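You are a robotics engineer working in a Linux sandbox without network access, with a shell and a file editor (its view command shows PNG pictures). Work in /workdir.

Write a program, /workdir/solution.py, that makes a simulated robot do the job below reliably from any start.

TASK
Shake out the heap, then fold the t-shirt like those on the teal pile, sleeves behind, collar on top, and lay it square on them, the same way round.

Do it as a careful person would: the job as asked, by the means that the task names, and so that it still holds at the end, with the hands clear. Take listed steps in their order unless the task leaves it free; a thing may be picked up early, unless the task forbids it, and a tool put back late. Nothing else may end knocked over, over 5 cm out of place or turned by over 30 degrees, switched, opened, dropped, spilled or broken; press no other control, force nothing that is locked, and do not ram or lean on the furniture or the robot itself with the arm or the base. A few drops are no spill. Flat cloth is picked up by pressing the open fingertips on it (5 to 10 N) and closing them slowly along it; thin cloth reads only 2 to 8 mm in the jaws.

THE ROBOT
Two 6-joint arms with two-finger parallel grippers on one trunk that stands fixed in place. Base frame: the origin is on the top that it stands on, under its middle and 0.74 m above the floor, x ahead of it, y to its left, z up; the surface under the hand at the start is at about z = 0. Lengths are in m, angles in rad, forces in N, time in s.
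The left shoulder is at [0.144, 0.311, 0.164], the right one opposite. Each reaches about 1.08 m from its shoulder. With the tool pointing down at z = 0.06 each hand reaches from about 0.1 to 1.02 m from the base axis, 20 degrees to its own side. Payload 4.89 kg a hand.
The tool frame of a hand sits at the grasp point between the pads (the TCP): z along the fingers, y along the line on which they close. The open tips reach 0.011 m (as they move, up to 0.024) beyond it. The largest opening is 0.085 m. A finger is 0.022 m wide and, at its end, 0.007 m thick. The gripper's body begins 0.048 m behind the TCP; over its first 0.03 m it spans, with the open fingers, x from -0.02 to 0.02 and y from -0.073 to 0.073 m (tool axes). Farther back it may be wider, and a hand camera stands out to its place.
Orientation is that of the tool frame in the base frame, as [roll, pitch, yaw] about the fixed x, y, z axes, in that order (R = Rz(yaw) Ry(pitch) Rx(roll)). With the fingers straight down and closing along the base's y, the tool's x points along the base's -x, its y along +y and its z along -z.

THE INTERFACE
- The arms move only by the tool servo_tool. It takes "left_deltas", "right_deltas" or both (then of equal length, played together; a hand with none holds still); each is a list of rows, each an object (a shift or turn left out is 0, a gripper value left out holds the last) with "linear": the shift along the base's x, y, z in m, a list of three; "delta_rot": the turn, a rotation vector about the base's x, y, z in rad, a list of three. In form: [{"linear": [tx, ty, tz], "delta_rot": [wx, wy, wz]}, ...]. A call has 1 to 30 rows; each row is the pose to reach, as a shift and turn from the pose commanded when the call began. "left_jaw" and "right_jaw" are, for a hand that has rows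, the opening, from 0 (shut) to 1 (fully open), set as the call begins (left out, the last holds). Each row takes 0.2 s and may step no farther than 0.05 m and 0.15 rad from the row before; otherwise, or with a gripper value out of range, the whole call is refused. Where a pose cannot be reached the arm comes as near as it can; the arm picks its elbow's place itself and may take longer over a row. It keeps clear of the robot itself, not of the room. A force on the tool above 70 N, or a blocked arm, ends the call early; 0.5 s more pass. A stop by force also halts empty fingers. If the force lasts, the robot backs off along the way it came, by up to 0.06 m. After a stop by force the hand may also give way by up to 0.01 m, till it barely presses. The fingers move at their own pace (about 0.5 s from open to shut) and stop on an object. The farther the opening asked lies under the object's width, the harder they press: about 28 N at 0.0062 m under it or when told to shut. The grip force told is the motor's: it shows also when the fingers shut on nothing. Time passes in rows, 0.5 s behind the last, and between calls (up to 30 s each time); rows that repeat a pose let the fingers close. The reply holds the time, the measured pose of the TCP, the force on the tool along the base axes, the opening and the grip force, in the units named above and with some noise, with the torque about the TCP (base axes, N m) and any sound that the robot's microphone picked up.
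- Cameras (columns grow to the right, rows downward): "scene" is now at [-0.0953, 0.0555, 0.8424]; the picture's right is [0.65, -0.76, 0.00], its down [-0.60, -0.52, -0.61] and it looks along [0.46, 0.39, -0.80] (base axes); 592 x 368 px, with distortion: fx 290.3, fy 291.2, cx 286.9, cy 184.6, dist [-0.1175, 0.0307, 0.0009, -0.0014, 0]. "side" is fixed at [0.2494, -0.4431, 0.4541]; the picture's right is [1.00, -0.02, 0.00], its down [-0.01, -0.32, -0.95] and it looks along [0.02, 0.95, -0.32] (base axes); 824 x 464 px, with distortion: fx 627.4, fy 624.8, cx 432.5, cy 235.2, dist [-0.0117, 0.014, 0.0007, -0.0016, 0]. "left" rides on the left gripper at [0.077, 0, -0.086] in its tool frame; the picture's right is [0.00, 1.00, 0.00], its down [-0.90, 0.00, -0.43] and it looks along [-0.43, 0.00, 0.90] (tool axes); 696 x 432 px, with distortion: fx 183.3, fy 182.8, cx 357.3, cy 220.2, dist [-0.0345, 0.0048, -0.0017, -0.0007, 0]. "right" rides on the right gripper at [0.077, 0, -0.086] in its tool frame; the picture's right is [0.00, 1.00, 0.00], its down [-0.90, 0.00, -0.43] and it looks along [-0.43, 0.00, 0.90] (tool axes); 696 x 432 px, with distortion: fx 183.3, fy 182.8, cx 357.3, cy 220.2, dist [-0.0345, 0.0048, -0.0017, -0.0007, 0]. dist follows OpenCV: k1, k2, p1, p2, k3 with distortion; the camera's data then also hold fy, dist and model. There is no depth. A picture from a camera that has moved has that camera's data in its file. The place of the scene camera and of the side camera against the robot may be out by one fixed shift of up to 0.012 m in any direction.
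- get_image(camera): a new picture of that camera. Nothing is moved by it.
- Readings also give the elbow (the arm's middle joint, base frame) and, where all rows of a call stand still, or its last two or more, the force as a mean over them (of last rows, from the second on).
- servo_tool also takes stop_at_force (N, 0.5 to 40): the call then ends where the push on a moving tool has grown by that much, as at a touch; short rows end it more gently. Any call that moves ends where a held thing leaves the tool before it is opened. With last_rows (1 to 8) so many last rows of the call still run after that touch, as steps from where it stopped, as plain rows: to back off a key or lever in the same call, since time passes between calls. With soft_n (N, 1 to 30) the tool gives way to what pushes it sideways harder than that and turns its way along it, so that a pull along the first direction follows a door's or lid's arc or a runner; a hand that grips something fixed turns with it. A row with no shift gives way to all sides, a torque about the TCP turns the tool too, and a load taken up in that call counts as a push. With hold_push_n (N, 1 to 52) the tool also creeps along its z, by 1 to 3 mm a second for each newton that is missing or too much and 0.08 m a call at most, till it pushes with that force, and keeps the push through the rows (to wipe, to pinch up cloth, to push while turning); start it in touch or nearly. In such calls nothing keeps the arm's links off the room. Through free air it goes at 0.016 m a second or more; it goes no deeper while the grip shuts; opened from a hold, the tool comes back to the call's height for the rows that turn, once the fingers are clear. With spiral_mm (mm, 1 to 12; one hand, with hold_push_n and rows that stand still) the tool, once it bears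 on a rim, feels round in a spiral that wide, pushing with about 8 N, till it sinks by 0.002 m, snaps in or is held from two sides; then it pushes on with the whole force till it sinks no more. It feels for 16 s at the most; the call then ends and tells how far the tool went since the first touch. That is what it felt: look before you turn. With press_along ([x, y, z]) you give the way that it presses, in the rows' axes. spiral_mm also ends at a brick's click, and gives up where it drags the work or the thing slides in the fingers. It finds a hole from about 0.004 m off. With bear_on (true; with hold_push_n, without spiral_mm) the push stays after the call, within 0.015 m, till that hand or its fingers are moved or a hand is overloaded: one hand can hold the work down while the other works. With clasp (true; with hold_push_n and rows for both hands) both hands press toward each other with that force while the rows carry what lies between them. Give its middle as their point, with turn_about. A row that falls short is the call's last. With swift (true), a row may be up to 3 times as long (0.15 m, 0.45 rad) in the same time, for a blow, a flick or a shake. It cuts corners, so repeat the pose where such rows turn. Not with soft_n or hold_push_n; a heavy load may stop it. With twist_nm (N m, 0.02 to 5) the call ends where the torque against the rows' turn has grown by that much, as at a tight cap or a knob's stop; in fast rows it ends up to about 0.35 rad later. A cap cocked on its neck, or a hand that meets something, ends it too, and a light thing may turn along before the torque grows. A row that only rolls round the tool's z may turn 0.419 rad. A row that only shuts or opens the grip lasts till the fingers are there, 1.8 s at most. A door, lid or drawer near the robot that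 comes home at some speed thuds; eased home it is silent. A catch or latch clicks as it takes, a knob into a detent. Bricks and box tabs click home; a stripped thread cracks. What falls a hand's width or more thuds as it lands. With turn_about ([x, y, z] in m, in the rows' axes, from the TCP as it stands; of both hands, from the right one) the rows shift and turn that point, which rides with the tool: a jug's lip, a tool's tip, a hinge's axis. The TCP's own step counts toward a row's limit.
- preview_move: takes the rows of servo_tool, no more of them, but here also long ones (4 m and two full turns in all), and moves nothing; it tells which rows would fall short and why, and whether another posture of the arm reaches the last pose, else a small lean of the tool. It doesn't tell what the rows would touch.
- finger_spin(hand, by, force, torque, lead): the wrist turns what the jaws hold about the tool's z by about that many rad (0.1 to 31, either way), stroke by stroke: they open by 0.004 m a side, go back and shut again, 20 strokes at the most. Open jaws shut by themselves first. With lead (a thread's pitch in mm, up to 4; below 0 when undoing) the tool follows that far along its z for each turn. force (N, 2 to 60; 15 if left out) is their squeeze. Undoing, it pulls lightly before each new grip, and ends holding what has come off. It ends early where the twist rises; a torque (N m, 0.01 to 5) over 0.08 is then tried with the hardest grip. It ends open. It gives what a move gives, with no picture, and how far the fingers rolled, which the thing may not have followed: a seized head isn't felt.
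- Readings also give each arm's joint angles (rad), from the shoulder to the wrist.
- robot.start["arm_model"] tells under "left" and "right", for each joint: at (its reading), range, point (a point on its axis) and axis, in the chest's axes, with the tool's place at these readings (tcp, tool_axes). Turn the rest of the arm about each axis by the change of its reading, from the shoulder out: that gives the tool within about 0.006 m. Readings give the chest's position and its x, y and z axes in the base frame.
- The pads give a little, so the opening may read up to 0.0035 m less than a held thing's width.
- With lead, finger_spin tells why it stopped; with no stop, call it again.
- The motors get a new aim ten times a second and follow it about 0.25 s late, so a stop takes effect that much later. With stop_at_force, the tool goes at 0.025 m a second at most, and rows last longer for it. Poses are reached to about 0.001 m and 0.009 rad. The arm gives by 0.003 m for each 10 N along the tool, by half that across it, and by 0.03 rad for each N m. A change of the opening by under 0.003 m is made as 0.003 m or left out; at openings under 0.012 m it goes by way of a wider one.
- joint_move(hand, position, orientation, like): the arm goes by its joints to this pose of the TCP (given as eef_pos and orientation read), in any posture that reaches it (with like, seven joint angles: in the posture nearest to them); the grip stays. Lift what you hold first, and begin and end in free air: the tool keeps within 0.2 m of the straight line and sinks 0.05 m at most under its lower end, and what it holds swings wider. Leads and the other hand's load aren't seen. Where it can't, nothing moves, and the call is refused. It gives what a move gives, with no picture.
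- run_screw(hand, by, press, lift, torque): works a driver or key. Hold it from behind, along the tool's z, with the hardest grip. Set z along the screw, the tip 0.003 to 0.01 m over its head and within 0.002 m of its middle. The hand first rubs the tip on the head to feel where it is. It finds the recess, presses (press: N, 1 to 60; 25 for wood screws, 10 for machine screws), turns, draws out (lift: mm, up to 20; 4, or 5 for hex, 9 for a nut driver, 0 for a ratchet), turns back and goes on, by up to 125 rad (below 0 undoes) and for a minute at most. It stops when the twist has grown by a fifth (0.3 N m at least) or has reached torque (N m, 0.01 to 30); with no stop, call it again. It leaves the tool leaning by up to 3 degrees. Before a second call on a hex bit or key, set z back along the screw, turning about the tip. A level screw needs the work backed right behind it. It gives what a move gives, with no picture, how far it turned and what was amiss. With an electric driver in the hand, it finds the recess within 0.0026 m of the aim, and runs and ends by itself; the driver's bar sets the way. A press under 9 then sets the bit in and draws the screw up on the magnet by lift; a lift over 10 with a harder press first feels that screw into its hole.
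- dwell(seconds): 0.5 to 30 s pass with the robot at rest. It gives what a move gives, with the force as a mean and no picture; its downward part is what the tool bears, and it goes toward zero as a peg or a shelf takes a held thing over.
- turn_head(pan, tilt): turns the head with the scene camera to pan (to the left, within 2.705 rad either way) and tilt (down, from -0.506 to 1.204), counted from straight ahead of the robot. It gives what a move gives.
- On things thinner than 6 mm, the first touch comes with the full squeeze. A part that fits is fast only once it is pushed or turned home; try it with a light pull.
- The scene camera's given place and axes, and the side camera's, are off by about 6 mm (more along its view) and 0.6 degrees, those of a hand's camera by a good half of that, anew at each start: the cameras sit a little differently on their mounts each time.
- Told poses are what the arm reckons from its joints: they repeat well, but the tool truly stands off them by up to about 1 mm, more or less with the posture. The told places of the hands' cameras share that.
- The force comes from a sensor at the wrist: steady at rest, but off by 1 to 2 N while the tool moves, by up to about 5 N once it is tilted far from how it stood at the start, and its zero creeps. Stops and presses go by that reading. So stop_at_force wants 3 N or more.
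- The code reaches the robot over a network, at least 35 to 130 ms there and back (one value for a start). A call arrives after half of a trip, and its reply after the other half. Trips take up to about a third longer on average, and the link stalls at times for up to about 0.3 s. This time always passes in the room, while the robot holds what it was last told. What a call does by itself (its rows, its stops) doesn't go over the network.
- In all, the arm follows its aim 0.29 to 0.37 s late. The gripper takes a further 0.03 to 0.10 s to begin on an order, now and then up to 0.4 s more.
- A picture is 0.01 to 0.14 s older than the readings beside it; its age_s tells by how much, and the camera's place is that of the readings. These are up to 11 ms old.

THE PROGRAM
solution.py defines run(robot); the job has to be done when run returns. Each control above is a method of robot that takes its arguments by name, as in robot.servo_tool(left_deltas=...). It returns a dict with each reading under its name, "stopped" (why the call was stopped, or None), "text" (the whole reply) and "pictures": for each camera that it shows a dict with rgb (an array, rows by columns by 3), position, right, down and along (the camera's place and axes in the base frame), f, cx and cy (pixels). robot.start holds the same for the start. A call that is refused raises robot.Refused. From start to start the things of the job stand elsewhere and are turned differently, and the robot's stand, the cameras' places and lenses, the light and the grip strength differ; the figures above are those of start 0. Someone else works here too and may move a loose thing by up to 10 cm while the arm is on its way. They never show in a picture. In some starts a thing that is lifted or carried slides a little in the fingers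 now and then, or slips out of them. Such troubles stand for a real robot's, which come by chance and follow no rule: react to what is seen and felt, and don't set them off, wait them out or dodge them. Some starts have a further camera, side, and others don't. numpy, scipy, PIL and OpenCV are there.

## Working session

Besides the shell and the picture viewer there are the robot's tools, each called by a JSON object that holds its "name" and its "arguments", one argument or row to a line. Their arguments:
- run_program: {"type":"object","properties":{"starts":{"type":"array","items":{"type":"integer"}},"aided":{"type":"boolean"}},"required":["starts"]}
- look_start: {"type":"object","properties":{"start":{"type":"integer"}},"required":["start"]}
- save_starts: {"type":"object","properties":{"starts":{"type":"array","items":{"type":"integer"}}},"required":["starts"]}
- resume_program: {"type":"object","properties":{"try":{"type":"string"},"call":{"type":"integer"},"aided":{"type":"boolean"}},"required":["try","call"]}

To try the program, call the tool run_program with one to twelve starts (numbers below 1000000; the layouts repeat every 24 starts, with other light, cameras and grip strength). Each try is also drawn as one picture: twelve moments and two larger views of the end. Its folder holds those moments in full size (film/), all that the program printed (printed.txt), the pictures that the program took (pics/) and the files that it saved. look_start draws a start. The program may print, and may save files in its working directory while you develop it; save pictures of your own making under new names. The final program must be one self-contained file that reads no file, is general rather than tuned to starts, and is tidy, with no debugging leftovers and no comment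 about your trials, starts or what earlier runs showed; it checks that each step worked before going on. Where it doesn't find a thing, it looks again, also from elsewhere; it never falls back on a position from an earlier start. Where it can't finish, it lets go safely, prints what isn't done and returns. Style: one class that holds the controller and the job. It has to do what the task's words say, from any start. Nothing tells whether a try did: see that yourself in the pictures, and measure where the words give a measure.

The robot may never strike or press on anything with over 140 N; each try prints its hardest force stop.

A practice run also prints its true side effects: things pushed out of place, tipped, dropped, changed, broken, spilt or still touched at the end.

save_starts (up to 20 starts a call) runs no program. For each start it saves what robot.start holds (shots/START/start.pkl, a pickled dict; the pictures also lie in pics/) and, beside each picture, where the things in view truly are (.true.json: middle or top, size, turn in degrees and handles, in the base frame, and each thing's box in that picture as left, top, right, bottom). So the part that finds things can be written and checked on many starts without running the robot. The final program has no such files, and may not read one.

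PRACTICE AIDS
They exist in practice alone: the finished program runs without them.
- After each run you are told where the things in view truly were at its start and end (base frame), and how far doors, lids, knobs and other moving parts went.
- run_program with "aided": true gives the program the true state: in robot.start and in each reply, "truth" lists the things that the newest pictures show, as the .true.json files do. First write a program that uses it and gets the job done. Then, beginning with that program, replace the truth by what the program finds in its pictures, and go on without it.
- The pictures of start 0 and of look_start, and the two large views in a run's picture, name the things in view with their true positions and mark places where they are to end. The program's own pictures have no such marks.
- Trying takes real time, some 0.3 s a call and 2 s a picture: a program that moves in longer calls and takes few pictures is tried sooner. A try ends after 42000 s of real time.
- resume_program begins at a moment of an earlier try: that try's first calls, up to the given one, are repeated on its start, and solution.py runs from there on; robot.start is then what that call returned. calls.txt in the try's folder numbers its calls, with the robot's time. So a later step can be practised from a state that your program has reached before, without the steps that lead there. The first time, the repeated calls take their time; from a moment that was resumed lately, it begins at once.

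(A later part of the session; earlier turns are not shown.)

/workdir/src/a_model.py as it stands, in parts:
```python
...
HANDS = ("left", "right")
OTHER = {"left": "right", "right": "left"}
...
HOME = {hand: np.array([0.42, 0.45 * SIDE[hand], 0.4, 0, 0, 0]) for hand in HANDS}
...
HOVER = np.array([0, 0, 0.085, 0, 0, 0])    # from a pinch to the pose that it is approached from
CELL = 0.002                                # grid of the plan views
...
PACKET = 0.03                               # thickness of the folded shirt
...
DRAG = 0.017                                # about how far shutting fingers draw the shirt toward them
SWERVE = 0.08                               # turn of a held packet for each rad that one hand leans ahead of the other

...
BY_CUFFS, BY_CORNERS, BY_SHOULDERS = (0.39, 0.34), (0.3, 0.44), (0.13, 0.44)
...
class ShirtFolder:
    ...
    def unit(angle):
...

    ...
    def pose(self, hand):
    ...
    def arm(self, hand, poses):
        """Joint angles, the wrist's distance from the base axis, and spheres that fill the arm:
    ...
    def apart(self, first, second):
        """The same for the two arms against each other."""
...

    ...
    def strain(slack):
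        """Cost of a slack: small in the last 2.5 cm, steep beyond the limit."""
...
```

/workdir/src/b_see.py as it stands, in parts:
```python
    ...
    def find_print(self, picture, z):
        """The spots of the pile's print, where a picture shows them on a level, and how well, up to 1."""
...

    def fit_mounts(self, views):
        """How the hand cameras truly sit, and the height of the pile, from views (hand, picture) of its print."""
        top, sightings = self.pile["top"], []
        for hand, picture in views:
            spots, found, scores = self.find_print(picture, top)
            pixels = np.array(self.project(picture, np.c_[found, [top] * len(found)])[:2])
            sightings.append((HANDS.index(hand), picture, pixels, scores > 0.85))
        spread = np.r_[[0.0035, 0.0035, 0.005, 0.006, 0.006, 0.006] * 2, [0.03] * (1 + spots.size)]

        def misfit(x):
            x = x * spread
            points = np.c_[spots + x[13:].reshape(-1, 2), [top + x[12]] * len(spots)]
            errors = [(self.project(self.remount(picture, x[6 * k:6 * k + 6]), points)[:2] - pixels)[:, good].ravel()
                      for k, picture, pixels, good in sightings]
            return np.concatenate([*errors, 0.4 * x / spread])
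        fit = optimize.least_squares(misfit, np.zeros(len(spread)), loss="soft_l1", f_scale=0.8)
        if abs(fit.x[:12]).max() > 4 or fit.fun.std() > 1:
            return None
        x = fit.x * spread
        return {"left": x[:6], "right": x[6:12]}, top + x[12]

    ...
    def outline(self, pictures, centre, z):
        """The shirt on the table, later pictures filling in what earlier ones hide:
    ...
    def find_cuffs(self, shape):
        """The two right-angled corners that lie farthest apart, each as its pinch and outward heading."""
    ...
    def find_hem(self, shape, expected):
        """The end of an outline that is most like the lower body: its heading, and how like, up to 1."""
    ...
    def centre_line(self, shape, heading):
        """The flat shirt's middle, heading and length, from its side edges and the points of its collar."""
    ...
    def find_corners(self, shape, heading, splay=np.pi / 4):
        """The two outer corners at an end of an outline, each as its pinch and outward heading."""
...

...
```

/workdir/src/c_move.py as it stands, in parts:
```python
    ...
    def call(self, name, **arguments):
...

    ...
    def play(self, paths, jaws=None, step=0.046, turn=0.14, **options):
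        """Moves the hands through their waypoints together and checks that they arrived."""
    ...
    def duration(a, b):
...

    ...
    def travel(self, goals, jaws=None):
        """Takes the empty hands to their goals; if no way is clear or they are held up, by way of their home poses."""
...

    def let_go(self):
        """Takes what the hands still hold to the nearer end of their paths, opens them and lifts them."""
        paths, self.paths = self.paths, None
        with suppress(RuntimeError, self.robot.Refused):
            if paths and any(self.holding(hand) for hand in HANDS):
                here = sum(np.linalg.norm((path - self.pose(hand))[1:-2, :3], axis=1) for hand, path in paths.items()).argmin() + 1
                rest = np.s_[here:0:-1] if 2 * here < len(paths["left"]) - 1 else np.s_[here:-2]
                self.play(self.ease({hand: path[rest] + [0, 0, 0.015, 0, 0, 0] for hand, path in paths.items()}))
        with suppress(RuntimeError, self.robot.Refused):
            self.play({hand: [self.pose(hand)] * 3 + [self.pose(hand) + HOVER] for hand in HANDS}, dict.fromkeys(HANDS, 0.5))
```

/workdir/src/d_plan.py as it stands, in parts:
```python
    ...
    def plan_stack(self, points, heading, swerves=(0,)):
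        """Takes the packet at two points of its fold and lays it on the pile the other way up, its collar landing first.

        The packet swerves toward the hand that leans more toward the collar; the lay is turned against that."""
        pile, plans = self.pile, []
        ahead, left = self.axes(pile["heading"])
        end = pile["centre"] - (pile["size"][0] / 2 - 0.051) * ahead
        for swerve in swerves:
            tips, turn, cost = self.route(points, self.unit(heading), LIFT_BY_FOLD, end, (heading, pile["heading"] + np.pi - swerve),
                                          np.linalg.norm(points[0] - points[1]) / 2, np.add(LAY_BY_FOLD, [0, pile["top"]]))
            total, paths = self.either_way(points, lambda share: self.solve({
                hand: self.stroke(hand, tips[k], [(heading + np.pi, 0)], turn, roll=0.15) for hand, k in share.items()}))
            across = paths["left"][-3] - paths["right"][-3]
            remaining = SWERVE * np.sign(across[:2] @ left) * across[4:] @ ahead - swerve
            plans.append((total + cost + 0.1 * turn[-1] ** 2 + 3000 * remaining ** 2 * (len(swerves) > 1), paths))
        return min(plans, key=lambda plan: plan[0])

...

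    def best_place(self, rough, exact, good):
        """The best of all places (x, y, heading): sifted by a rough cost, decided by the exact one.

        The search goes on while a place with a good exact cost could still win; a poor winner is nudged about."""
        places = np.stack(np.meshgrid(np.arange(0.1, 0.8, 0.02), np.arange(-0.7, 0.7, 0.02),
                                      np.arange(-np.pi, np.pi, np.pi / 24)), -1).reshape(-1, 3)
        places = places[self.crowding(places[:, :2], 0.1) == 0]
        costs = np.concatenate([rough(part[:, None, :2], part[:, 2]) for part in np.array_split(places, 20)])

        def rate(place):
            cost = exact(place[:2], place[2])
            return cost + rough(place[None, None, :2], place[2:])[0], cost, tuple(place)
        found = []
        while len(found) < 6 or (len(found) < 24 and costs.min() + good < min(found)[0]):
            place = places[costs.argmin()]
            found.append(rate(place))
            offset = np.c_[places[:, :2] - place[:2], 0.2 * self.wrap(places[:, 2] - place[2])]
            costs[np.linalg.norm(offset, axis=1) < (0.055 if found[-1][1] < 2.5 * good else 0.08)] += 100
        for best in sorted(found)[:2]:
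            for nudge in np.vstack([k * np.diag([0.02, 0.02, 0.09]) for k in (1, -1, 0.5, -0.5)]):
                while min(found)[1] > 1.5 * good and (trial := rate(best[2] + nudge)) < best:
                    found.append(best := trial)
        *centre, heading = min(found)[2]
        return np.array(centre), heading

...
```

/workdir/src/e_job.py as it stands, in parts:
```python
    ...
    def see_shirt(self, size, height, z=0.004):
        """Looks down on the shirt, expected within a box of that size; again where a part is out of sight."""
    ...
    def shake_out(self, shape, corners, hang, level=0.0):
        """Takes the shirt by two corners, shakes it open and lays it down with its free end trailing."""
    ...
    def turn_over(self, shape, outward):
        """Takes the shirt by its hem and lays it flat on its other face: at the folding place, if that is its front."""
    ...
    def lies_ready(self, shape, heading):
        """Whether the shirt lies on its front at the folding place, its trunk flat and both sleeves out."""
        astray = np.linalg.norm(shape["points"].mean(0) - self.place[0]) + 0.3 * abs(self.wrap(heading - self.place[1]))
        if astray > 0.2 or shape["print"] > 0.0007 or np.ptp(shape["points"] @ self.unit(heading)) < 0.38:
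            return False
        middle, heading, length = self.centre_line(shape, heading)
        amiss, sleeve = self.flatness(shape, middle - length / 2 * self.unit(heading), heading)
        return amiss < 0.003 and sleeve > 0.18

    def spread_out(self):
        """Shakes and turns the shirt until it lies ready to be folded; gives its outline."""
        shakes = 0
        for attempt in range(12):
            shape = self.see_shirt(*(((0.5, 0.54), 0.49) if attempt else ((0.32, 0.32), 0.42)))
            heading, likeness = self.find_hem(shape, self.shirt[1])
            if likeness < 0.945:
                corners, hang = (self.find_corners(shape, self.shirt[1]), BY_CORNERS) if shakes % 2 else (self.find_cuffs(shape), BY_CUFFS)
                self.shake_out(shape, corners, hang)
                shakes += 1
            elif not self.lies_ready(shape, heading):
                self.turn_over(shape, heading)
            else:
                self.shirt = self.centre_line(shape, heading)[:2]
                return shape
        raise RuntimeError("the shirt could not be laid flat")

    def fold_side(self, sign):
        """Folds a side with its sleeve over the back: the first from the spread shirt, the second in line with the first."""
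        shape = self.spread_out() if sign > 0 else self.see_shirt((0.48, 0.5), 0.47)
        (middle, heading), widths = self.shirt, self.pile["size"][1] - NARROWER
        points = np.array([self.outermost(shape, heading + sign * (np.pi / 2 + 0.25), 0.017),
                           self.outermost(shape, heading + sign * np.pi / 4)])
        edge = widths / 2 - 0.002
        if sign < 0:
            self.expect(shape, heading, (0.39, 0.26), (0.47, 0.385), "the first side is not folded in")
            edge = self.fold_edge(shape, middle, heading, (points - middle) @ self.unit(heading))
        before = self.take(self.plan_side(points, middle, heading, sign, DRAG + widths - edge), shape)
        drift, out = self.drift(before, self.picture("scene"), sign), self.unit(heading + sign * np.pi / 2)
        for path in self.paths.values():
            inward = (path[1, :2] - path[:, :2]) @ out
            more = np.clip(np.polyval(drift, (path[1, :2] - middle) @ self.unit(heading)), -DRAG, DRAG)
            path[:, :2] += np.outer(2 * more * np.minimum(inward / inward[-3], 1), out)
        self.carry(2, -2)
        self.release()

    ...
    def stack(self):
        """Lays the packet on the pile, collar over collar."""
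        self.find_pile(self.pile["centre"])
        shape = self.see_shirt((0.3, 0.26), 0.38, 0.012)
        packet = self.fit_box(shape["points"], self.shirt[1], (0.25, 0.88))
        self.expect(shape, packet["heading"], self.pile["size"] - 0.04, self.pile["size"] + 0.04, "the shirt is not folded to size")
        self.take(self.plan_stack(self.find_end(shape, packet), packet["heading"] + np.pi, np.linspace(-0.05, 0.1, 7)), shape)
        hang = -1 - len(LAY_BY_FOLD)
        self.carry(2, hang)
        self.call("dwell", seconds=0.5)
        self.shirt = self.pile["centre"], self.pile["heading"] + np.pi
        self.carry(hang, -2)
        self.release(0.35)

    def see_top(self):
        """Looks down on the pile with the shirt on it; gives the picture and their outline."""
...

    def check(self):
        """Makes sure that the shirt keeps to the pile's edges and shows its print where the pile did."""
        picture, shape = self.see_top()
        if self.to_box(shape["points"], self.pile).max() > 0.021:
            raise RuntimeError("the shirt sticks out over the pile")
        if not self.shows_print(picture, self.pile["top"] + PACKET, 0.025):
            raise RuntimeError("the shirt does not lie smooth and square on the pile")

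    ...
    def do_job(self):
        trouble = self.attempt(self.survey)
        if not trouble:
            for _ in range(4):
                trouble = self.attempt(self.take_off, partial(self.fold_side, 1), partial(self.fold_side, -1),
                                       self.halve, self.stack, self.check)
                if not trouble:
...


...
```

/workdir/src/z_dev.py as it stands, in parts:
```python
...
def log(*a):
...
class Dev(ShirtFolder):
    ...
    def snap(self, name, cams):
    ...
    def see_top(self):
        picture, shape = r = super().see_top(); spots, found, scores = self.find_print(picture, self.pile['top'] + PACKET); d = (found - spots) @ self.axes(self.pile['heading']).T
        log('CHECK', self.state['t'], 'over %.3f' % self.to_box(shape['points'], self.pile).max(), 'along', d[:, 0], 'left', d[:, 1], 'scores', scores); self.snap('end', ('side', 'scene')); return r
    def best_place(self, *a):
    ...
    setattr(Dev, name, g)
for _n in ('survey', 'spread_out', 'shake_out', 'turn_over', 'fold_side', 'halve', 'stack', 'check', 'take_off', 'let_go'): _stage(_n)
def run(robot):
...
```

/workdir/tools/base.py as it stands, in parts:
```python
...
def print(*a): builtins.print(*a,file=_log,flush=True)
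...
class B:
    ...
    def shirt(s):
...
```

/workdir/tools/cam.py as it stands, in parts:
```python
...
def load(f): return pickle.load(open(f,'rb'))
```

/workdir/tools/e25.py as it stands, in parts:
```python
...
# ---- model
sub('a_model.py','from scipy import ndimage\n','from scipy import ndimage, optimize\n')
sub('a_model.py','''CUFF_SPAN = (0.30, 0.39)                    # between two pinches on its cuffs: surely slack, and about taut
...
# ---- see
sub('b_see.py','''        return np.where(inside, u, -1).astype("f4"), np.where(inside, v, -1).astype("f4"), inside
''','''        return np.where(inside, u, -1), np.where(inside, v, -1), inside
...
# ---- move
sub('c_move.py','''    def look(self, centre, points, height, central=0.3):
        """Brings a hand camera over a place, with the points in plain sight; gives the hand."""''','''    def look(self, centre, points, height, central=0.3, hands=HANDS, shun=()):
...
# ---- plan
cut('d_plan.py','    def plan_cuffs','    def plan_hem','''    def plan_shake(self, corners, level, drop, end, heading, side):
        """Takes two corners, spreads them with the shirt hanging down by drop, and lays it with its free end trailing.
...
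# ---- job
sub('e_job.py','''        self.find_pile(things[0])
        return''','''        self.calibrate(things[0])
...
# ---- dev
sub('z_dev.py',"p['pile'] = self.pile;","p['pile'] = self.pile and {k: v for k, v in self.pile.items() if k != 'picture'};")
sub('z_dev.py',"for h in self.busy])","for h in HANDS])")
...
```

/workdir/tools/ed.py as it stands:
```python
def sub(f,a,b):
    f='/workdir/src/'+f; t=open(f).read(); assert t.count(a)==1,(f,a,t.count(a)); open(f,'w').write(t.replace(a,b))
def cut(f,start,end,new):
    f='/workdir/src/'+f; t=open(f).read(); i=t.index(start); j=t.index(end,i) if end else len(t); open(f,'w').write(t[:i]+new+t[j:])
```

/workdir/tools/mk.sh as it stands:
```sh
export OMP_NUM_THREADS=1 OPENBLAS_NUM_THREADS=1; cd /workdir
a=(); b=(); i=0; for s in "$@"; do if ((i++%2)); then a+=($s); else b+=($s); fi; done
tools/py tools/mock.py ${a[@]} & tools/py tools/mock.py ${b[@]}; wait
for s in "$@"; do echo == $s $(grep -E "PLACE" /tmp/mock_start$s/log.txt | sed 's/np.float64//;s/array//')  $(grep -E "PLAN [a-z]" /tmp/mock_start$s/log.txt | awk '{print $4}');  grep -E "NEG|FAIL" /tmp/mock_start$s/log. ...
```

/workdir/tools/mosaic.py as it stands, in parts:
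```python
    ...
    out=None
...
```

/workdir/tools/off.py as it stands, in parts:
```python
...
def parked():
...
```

View /workdir/view/a.png

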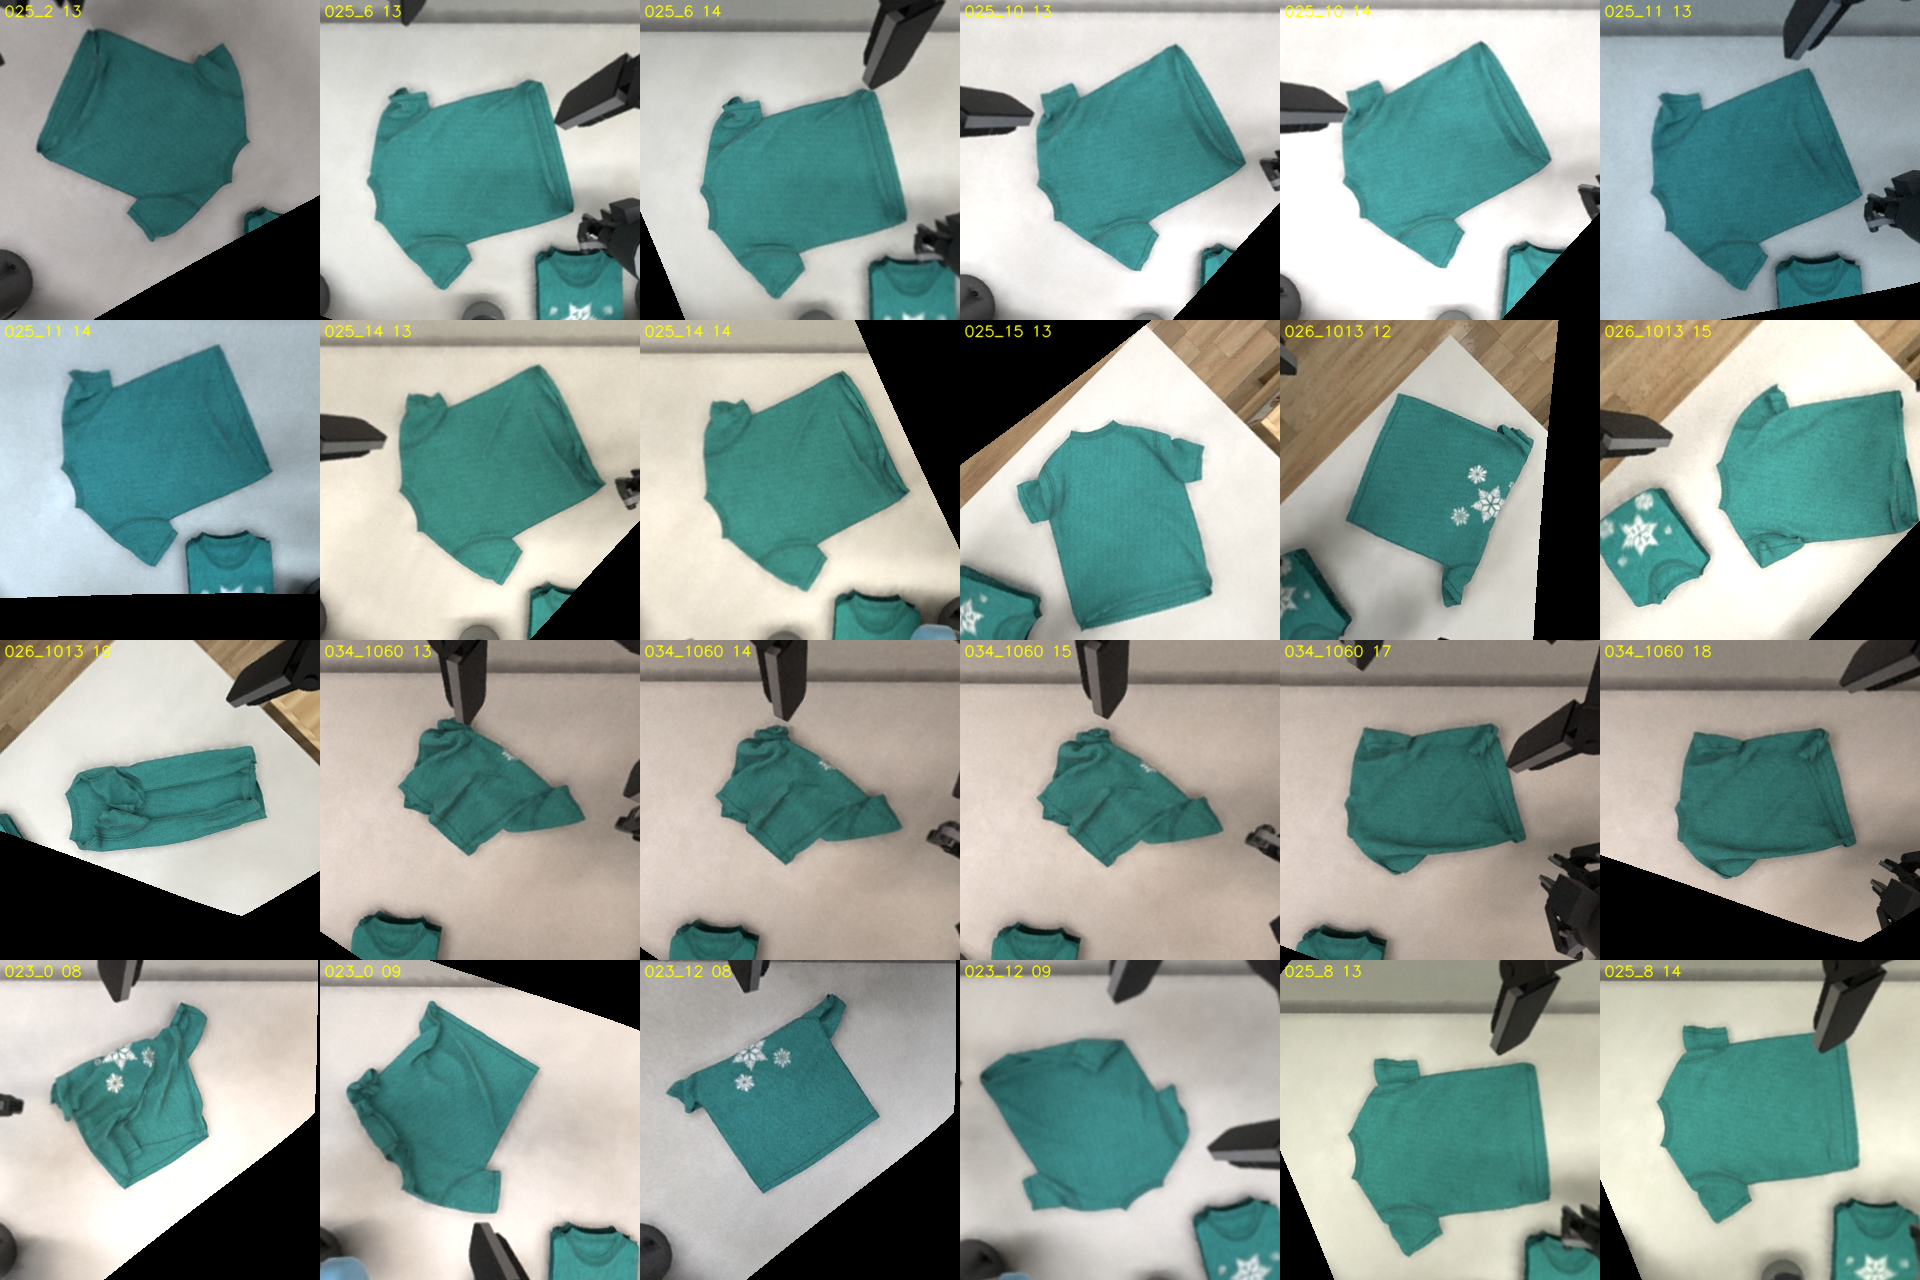

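```bash
cd /workdir && cat > tools/e1.py <<'EOF'
from ed import *
cut('e_job.py','    def spread_out(self):','    def fold_side(','''    def spread_out(self):
        """Shakes and turns the shirt until it lies ready to be folded; gives its outline."""
        shakes = turns = 0
        for attempt in range(14):
            shape = self.see_shirt(*(((0.5, 0.54), 0.49) if attempt else ((0.32, 0.32), 0.42)))
            heading, likeness = self.find_hem(shape, self.shirt[1])
            spread = likeness > 0.88 and len(shape["points"]) * CELL ** 2 > 0.09 and np.ptp(shape["points"] @ self.unit(heading)) > 0.375
            if spread and self.lies_ready(shape, heading):
                self.shirt = self.centre_line(shape, heading)[:2]
                return shape
            turns = turns + 1 if turns < 4 and (spread or likeness > 0.945) else 0
            shakes += not turns
            if turns:
                self.turn_over(shape, heading)
            elif spread:
                self.shake_out(shape, self.find_corners(shape, heading, np.pi / 2 + 0.25), BY_CUFFS)
            elif shakes % 2:
                self.shake_out(shape, self.find_cuffs(shape), BY_CUFFS)
            else:
                self.shake_out(shape, self.find_corners(shape, self.shirt[1]), BY_CORNERS)
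                self.shirt = self.shirt[0], self.shirt[1] + np.pi
        raise RuntimeError("the shirt could not be laid flat")

''')
sub('e_job.py','''shape["print"] > 0.0007 or np.ptp(shape["points"] @ self.unit(heading)) < 0.38:''','''shape["print"] > 0.0007:''')
sub('e_job.py','''    def check(self):''','''    def square_up(self):
        """Smooths the fold down and brushes the collar sideways until it lies over the pile's."""
        self.brush((-0.07, 0), (-0.008, 0))
        for _ in range(3):
            aside = self.aside(self.see_top()[0], 0.07)
            if abs(aside) < 0.009:
                return
            self.brush((0.055, aside / 2), (0, -np.copysign(min(abs(aside) + 0.006, 0.024), aside)))

    def check(self):''')
sub('e_job.py','self.pile).max() > 0.021','self.pile).max() > 0.026')
sub('b_see.py','''    def fit_mounts(''','''    def aside(self, picture, station):
        """By its print, how far the top shirt lies left of the pile, that far from its middle toward the collar."""
        *places, scores = self.find_print(picture, self.pile["top"] + PACKET)
        spots, found = ((points[scores > 0.65] - self.pile["centre"]) @ self.axes(self.pile["heading"]).T @ [1, 1j] for points in places)
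        if len(spots) < 4:
            return 0.0
        return np.polyval(np.linalg.lstsq(np.vander(spots, 2), found, rcond=None)[0], station).imag

    def fit_mounts(''')
sub('c_move.py','''    def let_go(''','''    def brush(self, spot, shift):
        """Rests open fingertips lightly on a spot of the pile, if a hand reaches it, and draws them along; in the pile's axes."""
        axes = self.axes(self.pile["heading"])
        poses = np.array([[*(self.pile["centre"] + spot @ axes), self.pile["top"] + 0.02, yaw, *(pitch * axes[0])]
                          for yaw in self.pile["heading"] + np.pi * np.arange(-2, 3) for pitch in (-0.3, -0.15, 0, 0.15, 0.3)])
        shift, options = np.r_[shift @ axes, 0, 0, 0, 0], []
        for hand in HANDS:
            slack, spheres = self.slack(hand, np.array([poses + 1.5 * HOVER, poses + shift - HOVER / 4]))
            cost = ((self.strain(slack) + self.strain(self.apart(spheres, self.arm(OTHER[hand], HOME[OTHER[hand]])[1]))).sum(0)
                    + np.linalg.norm(poses[:, 4:], axis=1) + 0.1 * self.duration(self.pose(hand), poses))
            options.append((cost.min(), hand, cost.argmin()))
        cost, hand, k = min(options)
        if cost < 3:
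            self.travel({hand: poses[k] + 1.5 * HOVER, OTHER[hand]: HOME[OTHER[hand]]}, {hand: 1.0})
            self.play({hand: [poses[k]]})
            self.call("servo_tool", stop_at_force=3.0, **{hand + "_deltas": [{"linear": [0, 0, -0.004 * n]} for n in range(1, 8)]})
            self.play({hand: self.pose(hand) + [0, 0, 0.002, 0, 0, 0] + [0 * shift, shift / 2, shift, shift, shift + HOVER]})

    def let_go(''')
sub('d_plan.py','''across[4:] @ ahead - swerve''','''across[4:] @ ahead + SKEW - swerve''')
sub('a_model.py','''SWERVE = 0.08 ''','''SKEW = 0.025                                # turn of a laid packet toward the side that was folded first
SWERVE = 0.08 ''')
sub('e_job.py','np.linspace(-0.05, 0.1, 7)','np.linspace(-0.05, 0.125, 8)')
sub('z_dev.py',"'stack', 'check',","'stack', 'square_up', 'check',")
sub('z_dev.py',"""    def best_place(""","""    def brush(self, spot, shift):
        old = self.step
        if spot[0] < 0: self.see_top()
        log('BRUSH', spot, shift); self.step = 'brush'; super().brush(spot, shift); self.step = old
    def best_place(""")
sub('z_dev.py',"""        picture, shape = r = super().see_top();""","""        old, self.step = self.step, 'check'; picture, shape = r = super().see_top();""")
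sub('z_dev.py',"""'scores', scores); self.snap('end', ('side', 'scene')); return r""","""'scores', scores, 'aside %.3f' % self.aside(picture, 0.07)); self.snap('end', ('side', 'scene')); self.step = old; return r""")
EOF
tools/py tools/e1.py && sed -i "s/^LIMIT = .*/LIMIT = {'shake_out': 260, 'turn_over': 300}/" src/zz_var.py && bash tools/mk.sh 0 4 9 15 && grep -E "BRUSH|CHECK" -A4 /tmp/mock_start4/log.txt | cut -c1-220
```

```text
4 t 143.3 cpu 39 released 6 {}
0 t 152.9 cpu 47 released 6 {}
15 t 144.1 cpu 88 released 6 {}
9 t 146.7 cpu 85 released 6 {('fold_side', 'work'): -0.003}
== 0 PLACE [0.34 0.08] -1.18 cpu 34 2.2 1.1 0.1 0.3 2.0 6.1
== 4 PLACE [ 0.4 -0.02] -1.18 cpu 27 3.5 0.5 0.1 0.1 1.4 4.3
== 9 PLACE [ 0.32 -0.2 ] 2.75 cpu 72 1.1 2.8 6.6 0.7 4.4 3.1
== 15 PLACE [ 0.5 -0.3] -1.57 cpu 70 1.0 1.4 0.4 0.3 6.4 3.0
CHECK 143.3 over -0.004 along [ 0.001  0.006  0.006 -0.    -0.   ] left [-0.004 -0.009 -0.001 -0.009 -0.001] scores [0.895 0.963 0.967 0.962 0.95 ] aside -0.005
DONE check 143.3 
```

```bash
cd /workdir && cat > tools/e1.py <<'EOF'
from ed import *
sub('e_job.py','self.halve, self.stack, self.check)','self.halve, self.stack, self.square_up, self.check)')
EOF
tools/py tools/e1.py && bash tools/mk.sh 12 4 1 5 && for i in 12 4 1 5; do grep -E "BRUSH" -A4 /tmp/mock_start$i/log.txt | cut -c1-220; done; cat src/*.py > solution.py
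```

```text
12 t 154.5 cpu 26 released 6 {('brush', 'work'): -0.023}
4 t 145.7 cpu 39 released 6 {}
1 t 157.5 cpu 45 released 6 {('brush', 'work'): -0.02}
5 t 153.1 cpu 92 released 6 {('brush', 'work'): -0.016}
== 12 PLACE [0.4 0.1] 1.05 cpu 14 0.4 0.2 0.3 0.1 1.4 4.4
NEG right [ 0.024  0.022  0.02   0.018  0.017 -0.003 -0.023] [ 0.047 -0.197  0.029  3.384  0.291  0.072]
NEG right [-0.013 -0.013 -0.013 -0.013  0.026  0.024] [ 0.047 -0.197  0.031  3.384  0.291  0.072]
== 4 PLACE [ 0.4 -0.02] -1.18 cpu 27 3.5 0.5 0.1 0.1 1.4 4.3
== 1 PLACE [0.34 0.08] -1.18 cpu 32 3.0 1.1 0.1 0.3 2.1 4.3
NEG right [ 0.013  0.011  0.01   0.008  0.006  0.    -0.02 ] [ 0.016 -0.186  0.03   3.292 -0.     0.   ]
NEG right [-0.01  -0.01  -0.01  -0.01   0.022  0.042] [ 0.016 -0.186  0.032  3.292 -0.     0.   ]
== 5 PLACE [ 0.5 -0.28] -1.57 cpu 75 0.8 1.2 0.5 0.3 5.7 4.3
NEG left [ 0.07   0.066  0.062  0.044  0.024  0.004 -0.016] [ 0.374  0.053  0.031 -2.567 -0.     0.   ]
BRUSH (-0.07, 0) (-0.008, 0)
    servo_tool 6 t 147.1 real 0 L [ 0.42  0.45  0.4   0.   -0.   -0.  ] [-1.5, -2.6, 0.0] 0.02975 R [ 0.047 -0.197  0.185  3.384  0.291  0.072] [1.5, 2.6, 0.0] 0.085 
    servo_tool 3 t 148.3 real 0 L [ 0.42  0.45  0.4   0.   -0.   -0.  ] [-1.5, -2.6, 0.0] 0.02975 R [ 0.047 -0.197  0.057  3.384  0.291  0.072] [1.5, 2.6, 0.0] 0.085 
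NEG right [ 0.024  0.022  0.02   0.018  0.017 -0.003 -0.023] [ 0.047 -0.197  0.029  3.384  0.291  0.072]
    servo_tool 7 t 150.3 real 0 L [ 0.42  0.45  0.4   0.   -0.   -0.  ] [-1.5, -2.6, 0.0] 0.02975 R [ 0.047 -0.197  0.029  3.384  0.291  0.072] [1.5, 2.6, 0.0] 0.085 
BRUSH (-0.07, 0) (-0.008, 0)
    servo_tool 3 t 144.5 real 0 L [ 0.079  0.234  0.279  1.5   -0.35  -0.   ] [1.4, -2.7, 0.0] 0.085 R [ 0.2   -0.     0.17   1.319 -0.     0.   ] [-1.4, 2.7, 0.0] 0.02975 
CHECK 144.5 over -0.004 along [ 0.001  0.006  0.006 -0.    -0.   ] left [-0.004 -0.009 -0.001 -0.009 -0.001] scores [0.895 0.963 0.967 0.962 0.95 ] aside -0.005
DONE square_up 144.5 
STEP check 144.5 ()
BRUSH (-0.07, 0) (-0.008, 0)
    servo_tool 6 t 150.1 real 0 L [ 0.42  0.45  0.4   0.   -0.    0.  ] [-1.6, -2.5, 0.0] 0.02975 R [ 0.016 -0.186  0.186  3.292 -0.     0.   ] [1.6, 2.5, 0.0] 0.085 
    servo_tool 3 t 151.3 real 0 L [ 0.42  0.45  0.4   0.   -0.    0.  ] [-1.6, -2.5, 0.0] 0.02975 R [ 0.016 -0.186  0.058  3.292 -0.     0.   ] [1.6, 2.5, 0.0] 0.085 
NEG right [ 0.013  0.011  0.01   0.008  0.006  0.    -0.02 ] [ 0.016 -0.186  0.03   3.292 -0.     0.   ]
    servo_tool 7 t 153.3 real 0 L [ 0.42  0.45  0.4   0.   -0.    0.  ] [-1.6, -2.5, 0.0] 0.02975 R [ 0.016 -0.186  0.03   3.292 -0.     0.   ] [1.6, 2.5, 0.0] 0.085 
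BRUSH (-0.07, 0) (-0.008, 0)
    servo_tool 7 t 145.7 real 0 L [ 0.374  0.053  0.186 -2.567 -0.     0.   ] [0.3, -3.0, 0.0] 0.085 R [ 0.42 -0.45  0.4  -0.   -0.   -0.  ] [-0.3, 3.0, 0.0] 0.085 
    servo_tool 3 t 146.9 real 0 L [ 0.374  0.053  0.059 -2.567 -0.     0.   ] [0.3, -3.0, 0.0] 0.085 R [ 0.42 -0.45  0.4  -0.   -0.   -0.  ] [-0.3, 3.0, 0.0] 0.085 
NEG left [ 0.07   0.066  0.062  0.044  0.024  0.004 -0.016] [ 0.374  0.053  0.031 -2.567 -0.     0.   ]
    servo_tool 7 t 148.9 real 0 L [ 0.374  0.053  0.031 -2.567 -0.     0.   ] [0.3, -3.0, 0.0] 0.085 R [ 0.42 -0.45  0.4  -0.   -0.   -0.  ] [-0.3, 3.0, 0.0] 0.085 
```

```bash
cd /workdir && cat > tools/br.py <<'EOF'
from off import *
L=pickle.load(open('/workdir/tools/layouts.pkl','rb')); s=parked()
HOVER=np.array([0,0,.085,0,0,0]); HOME={'left':np.array([.42,.45,.4,0,0,0]),'right':np.array([.42,-.45,.4,0,0,0])}; OT={'left':'right','right':'left'}
for i in range(24):
    s.table=L[i]['table']; s.pile=dict(L[i]['pile'],top=0.037); axes=s.axes(s.pile['heading']); o=str(i)
    for spot in (-0.07,-0.05,0.055):
        poses = np.array([[*(s.pile["centre"] + spot*axes[0]), 0.057, yaw, *(pitch * axes[0])] for yaw in s.pile["heading"] + np.pi * np.arange(-2, 3) for pitch in np.linspace(-.45,.45,7)]); b=[]
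        for hand in OT:
            slack, sp = s.slack(hand, np.array([poses + 1.5 * HOVER, poses - HOVER / 4]))
            c=(s.strain(slack) + s.strain(s.apart(sp, s.arm(OT[hand], HOME[OT[hand]])[1]))).sum(0)+np.linalg.norm(poses[:, 4:], axis=1); b.append((c.min(),hand[0],poses[c.argmin(),4:]@axes[0]))
        o+=' | %.1f %s %.2f'%min(b)
    print(o)
EOF
tools/py tools/br.py
```

```text
0 | 0.3 r -0.15 | 0.4 r -0.30 | 0.4 r 0.30
1 | 0.3 r -0.00 | 0.3 r -0.00 | 0.1 r -0.00
2 | 0.7 r -0.45 | 0.6 r 0.15 | 0.3 r 0.15
3 | 0.0 l -0.00 | 0.0 l -0.00 | 0.0 r -0.00
4 | 0.9 l -0.45 | 3.8 l 0.15 | 0.3 l 0.15
5 | 0.0 l -0.00 | 0.0 l -0.00 | 0.0 l -0.00
6 | 0.4 r -0.00 | 0.6 r -0.45 | 0.3 r 0.30
7 | 0.3 r -0.00 | 0.4 r -0.00 | 0.3 r 0.15
8 | 0.3 r -0.00 | 0.3 r -0.00 | 0.3 r 0.15
9 | 0.0 l -0.00 | 0.0 l -0.00 | 0.0 l -0.00
10 | 0.3 r -0.00 | 0.4 r -0.00 | 0.2 r 0.15
11 | 0.3 r -0.00 | 0.3 r 0.15 | 0.0 r -0.00
12 | 0.4 r 0.30 | 0.3 r 0.15 | 0.0 r -0.00
13 | 0.0 l -0.00 | 0.0 l -0.00 | 0.0 l -0.00
14 | 0.2 r -0.15 | 0.3 r -0.15 | 0.6 r 0.15
15 | 0.0 l -0.00 | 0.0 l -0.00 | 0.0 l -0.00
16 | 0.0 l -0.00 | 0.0 l -0.00 | 0.0 r -0.00
17 | 0.6 r 0.15 | 0.6 r 0.15 | 0.2 r 0.15
18 | 0.2 r -0.00 | 0.3 r -0.00 | 0.4 r 0.30
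19 | 0.0 r -0.00 | 0.1 r -0.00 | 0.3 r -0.00
20 | 0.1 r -0.00 | 0.1 r -0.00 | 0.2 r -0.00
21 | 0.0 l -0.00 | 0.0 l -0.00 | 0.0 r -0.00
22 | 0.0 l -0.00 | 0.0 l -0.00 | 0.0 r -0.00
23 | 0.0 l -0.00 | 0.0 l -0.00 | 0.0 l -0.00
```

```bash
cd /workdir && sed -i 's/for pitch in (-0.3, -0.15, 0, 0.15, 0.3)\])/for pitch in np.linspace(-0.45, 0.45, 7)])/' src/c_move.py && cat src/*.py > solution.py && python3 -c "import ast;ast.parse(open('solution.py').read())" && cp -r src old/src038
```

```text
(no output)
```

{"name": "run_program", "arguments": {
  "starts": [1081,1082,1084,1085,1087,1089,1091,1092,1093,1094,1095,1102],
  "aided": true
}}

```text
start 1081: the program ran to its end; ended at 264 s after 142 calls; force stops 0; side effects: none; picture: runs/038_start1081/film.png
truly, at the start (base frame, m): snowflake t-shirt middle [0.269, 0.269, 0.032], its own corners (two of the hem, then the upper outer ends) [[0.191, 0.254, 0.001], [0.262, 0.271, 0.001], [0.33, 0.177, 0.001], [0.205, 0.338, 0.001]], the middle of its top edge [0.355, 0.256, 0.005], 21% lying open; mailer leaflet middle [0.569, 0.83, 0.113], turned -90.0 degrees
truly, at the end (base frame, m): snowflake t-shirt middle [0.064, -0.185, 0.057], its own corners (two of the hem, then the upper outer ends) [[0.141, -0.158, 0.043], [0.162, -0.214, 0.043], [0.089, -0.167, 0.059], [0.079, -0.219, 0.063]], the middle of its top edge [0.182, -0.169, 0.043], 26% lying open; folded teal t-shirt middle [0.083, -0.181, 0.031], turned -83.0 degrees; folded teal t-shirt middle [0.092, -0.175, 0.01], turned -84.0 degrees

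start 1082: the program ran to its end; ended at 225 s after 142 calls; force stops 0; side effects: none; picture: runs/038_start1082/film.png
truly, at the start (base frame, m): snowflake t-shirt middle [0.294, 0.233, 0.032], its own corners (two of the hem, then the upper outer ends) [[0.22, 0.261, 0.001], [0.29, 0.239, 0.001], [0.3, 0.123, 0.001], [0.275, 0.326, 0.001]], the middle of its top edge [0.362, 0.179, 0.005], 21% lying open; mailer leaflet middle [0.619, 0.88, 0.113], turned -90.0 degrees
truly, at the end (base frame, m): snowflake t-shirt middle [0.105, -0.209, 0.056], its own corners (two of the hem, then the upper outer ends) [[0.181, -0.209, 0.048], [0.165, -0.27, 0.051], [0.139, -0.193, 0.056], [0.107, -0.179, 0.06]], the middle of its top edge [0.227, -0.233, 0.043], 29% lying open; folded teal t-shirt middle [0.113, -0.21, 0.031], turned -97.0 degrees; folded teal t-shirt middle [0.12, -0.216, 0.01], turned -98.0 degrees

start 1084: the program ran to its end; ended at 273 s after 136 calls; force stops 0; side effects: none; picture: runs/038_start1084/film.png
truly, at the start (base frame, m): snowflake t-shirt middle [0.305, 0.615, 0.032], its own corners (two of the hem, then the upper outer ends) [[0.234, 0.579, 0.001], [0.297, 0.615, 0.001], [0.39, 0.544, 0.001], [0.224, 0.663, 0.001]], the middle of its top edge [0.391, 0.628, 0.005], 21% lying open
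truly, at the end (base frame, m): snowflake t-shirt middle [0.06, 0.209, 0.056], its own corners (two of the hem, then the upper outer ends) [[0.141, 0.253, 0.047], [0.158, 0.129, 0.047], [0.099, 0.231, 0.05], [0.099, 0.186, 0.065]], the middle of its top edge [0.176, 0.201, 0.043], 28% lying open; folded teal t-shirt middle [0.077, 0.202, 0.031], turned -96.0 degrees; folded teal t-shirt middle [0.084, 0.198, 0.01], turned -98.0 degrees
practice limit at shake_out

start 1085: the program ran to its end; ended at 252 s after 137 calls; force stops 0; side effects: none; picture: runs/038_start1085/film.png
truly, at the start (base frame, m): snowflake t-shirt middle [0.477, -0.385, 0.032], its own corners (two of the hem, then the upper outer ends) [[0.529, -0.324, 0.002], [0.484, -0.382, 0.001], [0.372, -0.351, 0.001], [0.571, -0.399, 0.001]], the middle of its top edge [0.402, -0.429, 0.005], 21% lying open; folded teal t-shirt middle [0.327, 0.027, 0.031], turned 124.0 degrees; folded teal t-shirt middle [0.319, 0.026, 0.01], turned 123.0 degrees
truly, at the end (base frame, m): snowflake t-shirt middle [0.338, 0.036, 0.056], its own corners (two of the hem, then the upper outer ends) [[0.264, -0.021, 0.052], [0.249, 0.017, 0.047], [0.333, -0.005, 0.056], [0.372, 0.046, 0.059]], the middle of its top edge [0.237, -0.029, 0.043], 26% lying open; folded teal t-shirt middle [0.327, 0.027, 0.031], turned 124.0 degrees; folded teal t-shirt middle [0.319, 0.026, 0.01], turned 123.0 degrees

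start 1087: the program ran to its end; ended at 270 s after 140 calls; force stops 0; side effects: none; picture: runs/038_start1087/film.png
truly, at the start (base frame, m): snowflake t-shirt middle [0.233, 0.229, 0.032], its own corners (two of the hem, then the upper outer ends) [[0.155, 0.245, 0.001], [0.228, 0.234, 0.001], [0.256, 0.121, 0.001], [0.199, 0.318, 0.001]], the middle of its top edge [0.309, 0.186, 0.005], 21% lying open; mailer leaflet middle [0.519, 0.88, 0.113], turned -90.0 degrees
truly, at the end (base frame, m): snowflake t-shirt middle [-0.028, -0.204, 0.055], its own corners (two of the hem, then the upper outer ends) [[0.059, -0.158, 0.046], [0.077, -0.239, 0.046], [-0.013, -0.178, 0.054], [0.004, -0.218, 0.054]], the middle of its top edge [0.083, -0.171, 0.043], 28% lying open; folded teal t-shirt middle [-0.006, -0.198, 0.031], turned -77.0 degrees; folded teal t-shirt middle [0.002, -0.189, 0.01], turned -78.0 degrees

start 1089: the program ran to its end; ended at 268 s after 138 calls; force stops 0; side effects: none; picture: runs/038_start1089/film.png
truly, at the start (base frame, m): snowflake t-shirt middle [0.182, -0.235, 0.031], its own corners (two of the hem, then the upper outer ends) [[0.261, -0.229, 0.001], [0.189, -0.238, 0.001], [0.132, -0.136, 0.001], [0.238, -0.311, 0.001]], the middle of its top edge [0.098, -0.212, 0.005], 20% lying open; folded teal t-shirt middle [0.38, 0.118, 0.031], turned 91.0 degrees; folded teal t-shirt middle [0.372, 0.116, 0.01], turned 90.0 degrees
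truly, at the end (base frame, m): snowflake t-shirt middle [0.394, 0.121, 0.056], its own corners (two of the hem, then the upper outer ends) [[0.327, 0.099, 0.048], [0.292, 0.18, 0.047], [0.327, 0.119, 0.049], [0.369, 0.141, 0.054]], the middle of its top edge [0.276, 0.122, 0.043], 26% lying open; folded teal t-shirt middle [0.38, 0.118, 0.031], turned 91.0 degrees; folded teal t-shirt middle [0.372, 0.116, 0.01], turned 90.0 degrees

start 1091: the program ran to its end; ended at 243 s after 142 calls; force stops 0; side effects: none; picture: runs/038_start1091/film.png
truly, at the start (base frame, m): snowflake t-shirt middle [0.319, 0.317, 0.032], its own corners (two of the hem, then the upper outer ends) [[0.242, 0.296, 0.001], [0.312, 0.319, 0.001], [0.387, 0.23, 0.001], [0.25, 0.381, 0.001]], the middle of its top edge [0.406, 0.311, 0.005], 20% lying open
truly, at the end (base frame, m): snowflake t-shirt middle [0.111, -0.182, 0.055], its own corners (two of the hem, then the upper outer ends) [[0.196, -0.161, 0.046], [0.2, -0.216, 0.045], [0.152, -0.194, 0.063], [0.136, -0.198, 0.073]], the middle of its top edge [0.238, -0.173, 0.043], 28% lying open; folded teal t-shirt middle [0.125, -0.181, 0.031], turned -87.0 degrees; folded teal t-shirt middle [0.135, -0.178, 0.01], turned -88.0 degrees

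start 1092: the program ran to its end; ended at 224 s after 131 calls; force stops 0; side effects: none; picture: runs/038_start1092/film.png
truly, at the start (base frame, m): snowflake t-shirt middle [0.321, 0.225, 0.032], its own corners (two of the hem, then the upper outer ends) [[0.242, 0.224, 0.001], [0.315, 0.229, 0.001], [0.366, 0.124, 0.001], [0.27, 0.305, 0.001]], the middle of its top edge [0.404, 0.198, 0.005], 21% lying open
truly, at the end (base frame, m): snowflake t-shirt middle [0.095, -0.19, 0.057], its own corners (two of the hem, then the upper outer ends) [[0.153, -0.134, 0.05], [0.175, -0.182, 0.067], [0.081, -0.227, 0.054], [0.122, -0.218, 0.073]], the middle of its top edge [0.206, -0.155, 0.043], 27% lying open; folded teal t-shirt middle [0.116, -0.184, 0.031], turned -77.0 degrees; folded teal t-shirt middle [0.124, -0.176, 0.01], turned -78.0 degrees

start 1093: the program ran to its end; ended at 234 s after 130 calls; force stops 0; side effects: none; picture: runs/038_start1093/film.png
truly, at the start (base frame, m): snowflake t-shirt middle [0.231, -0.241, 0.032], its own corners (two of the hem, then the upper outer ends) [[0.305, -0.271, 0.001], [0.236, -0.247, 0.001], [0.228, -0.131, 0.001], [0.249, -0.334, 0.001]], the middle of its top edge [0.165, -0.185, 0.005], 21% lying open; folded teal t-shirt middle [0.416, 0.19, 0.031], turned 87.0 degrees; folded teal t-shirt middle [0.408, 0.192, 0.01], turned 85.0 degrees
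truly, at the end (base frame, m): snowflake t-shirt middle [0.431, 0.191, 0.055], its own corners (two of the hem, then the upper outer ends) [[0.343, 0.148, 0.044], [0.337, 0.251, 0.046], [0.408, 0.175, 0.053], [0.408, 0.23, 0.067]], the middle of its top edge [0.313, 0.207, 0.043], 28% lying open; folded teal t-shirt middle [0.416, 0.19, 0.031], turned 87.0 degrees; folded teal t-shirt middle [0.408, 0.192, 0.01], turned 85.0 degrees

start 1094: the program ran to its end; ended at 256 s after 140 calls; force stops 0; side effects: none; picture: runs/038_start1094/film.png
truly, at the start (base frame, m): snowflake t-shirt middle [0.285, 0.287, 0.032], its own corners (two of the hem, then the upper outer ends) [[0.206, 0.28, 0.001], [0.278, 0.291, 0.001], [0.337, 0.191, 0.001], [0.227, 0.362, 0.001]], the middle of its top edge [0.369, 0.267, 0.005], 20% lying open; mailer leaflet middle [0.569, 0.83, 0.113], turned -90.0 degrees
truly, at the end (base frame, m): snowflake t-shirt middle [0.018, -0.194, 0.055], its own corners (two of the hem, then the upper outer ends) [[0.09, -0.166, 0.043], [0.101, -0.238, 0.046], [0.052, -0.177, 0.051], [0.049, -0.232, 0.064]], the middle of its top edge [0.139, -0.208, 0.043], 29% lying open; folded teal t-shirt middle [0.031, -0.196, 0.031], turned -96.0 degrees; folded teal t-shirt middle [0.038, -0.2, 0.01], turned -97.0 degrees

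start 1095: the program ran to its end; ended at 248 s after 131 calls; force stops 0; side effects: none; picture: runs/038_start1095/film.png
truly, at the start (base frame, m): snowflake t-shirt middle [0.516, -0.359, 0.032], its own corners (two of the hem, then the upper outer ends) [[0.583, -0.317, 0.002], [0.524, -0.359, 0.001], [0.425, -0.298, 0.001], [0.602, -0.399, 0.001]], the middle of its top edge [0.432, -0.381, 0.005], 21% lying open; folded teal t-shirt middle [0.278, 0.037, 0.031], turned 158.0 degrees; folded teal t-shirt middle [0.276, 0.031, 0.01], turned 157.0 degrees
truly, at the end (base frame, m): snowflake t-shirt middle [0.282, 0.048, 0.056], its own corners (two of the hem, then the upper outer ends) [[0.267, -0.031, 0.053], [0.22, -0.022, 0.047], [0.302, 0.018, 0.061], [0.295, 0.046, 0.063]], the middle of its top edge [0.229, -0.058, 0.043], 28% lying open; folded teal t-shirt middle [0.278, 0.037, 0.031], turned 158.0 degrees; folded teal t-shirt middle [0.276, 0.031, 0.01], turned 157.0 degrees

start 1102: the program ran to its end; ended at 250 s after 136 calls; force stops 0; side effects: none; picture: runs/038_start1102/film.png
truly, at the start (base frame, m): snowflake t-shirt middle [0.155, -0.236, 0.031], its own corners (two of the hem, then the upper outer ends) [[0.23, -0.213, 0.001], [0.161, -0.237, 0.001], [0.084, -0.149, 0.001], [0.225, -0.298, 0.001]], the middle of its top edge [0.067, -0.231, 0.005], 20% lying open; folded teal t-shirt middle [0.388, 0.197, 0.031], turned 73.0 degrees; folded teal t-shirt middle [0.382, 0.199, 0.01], turned 71.0 degrees
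truly, at the end (base frame, m): snowflake t-shirt middle [0.402, 0.193, 0.056], its own corners (two of the hem, then the upper outer ends) [[0.331, 0.174, 0.048], [0.33, 0.228, 0.049], [0.368, 0.173, 0.066], [0.382, 0.224, 0.056]], the middle of its top edge [0.284, 0.241, 0.043], 27% lying open; folded teal t-shirt middle [0.388, 0.197, 0.031], turned 73.0 degrees; folded teal t-shirt middle [0.382, 0.199, 0.01], turned 71.0 degrees
```

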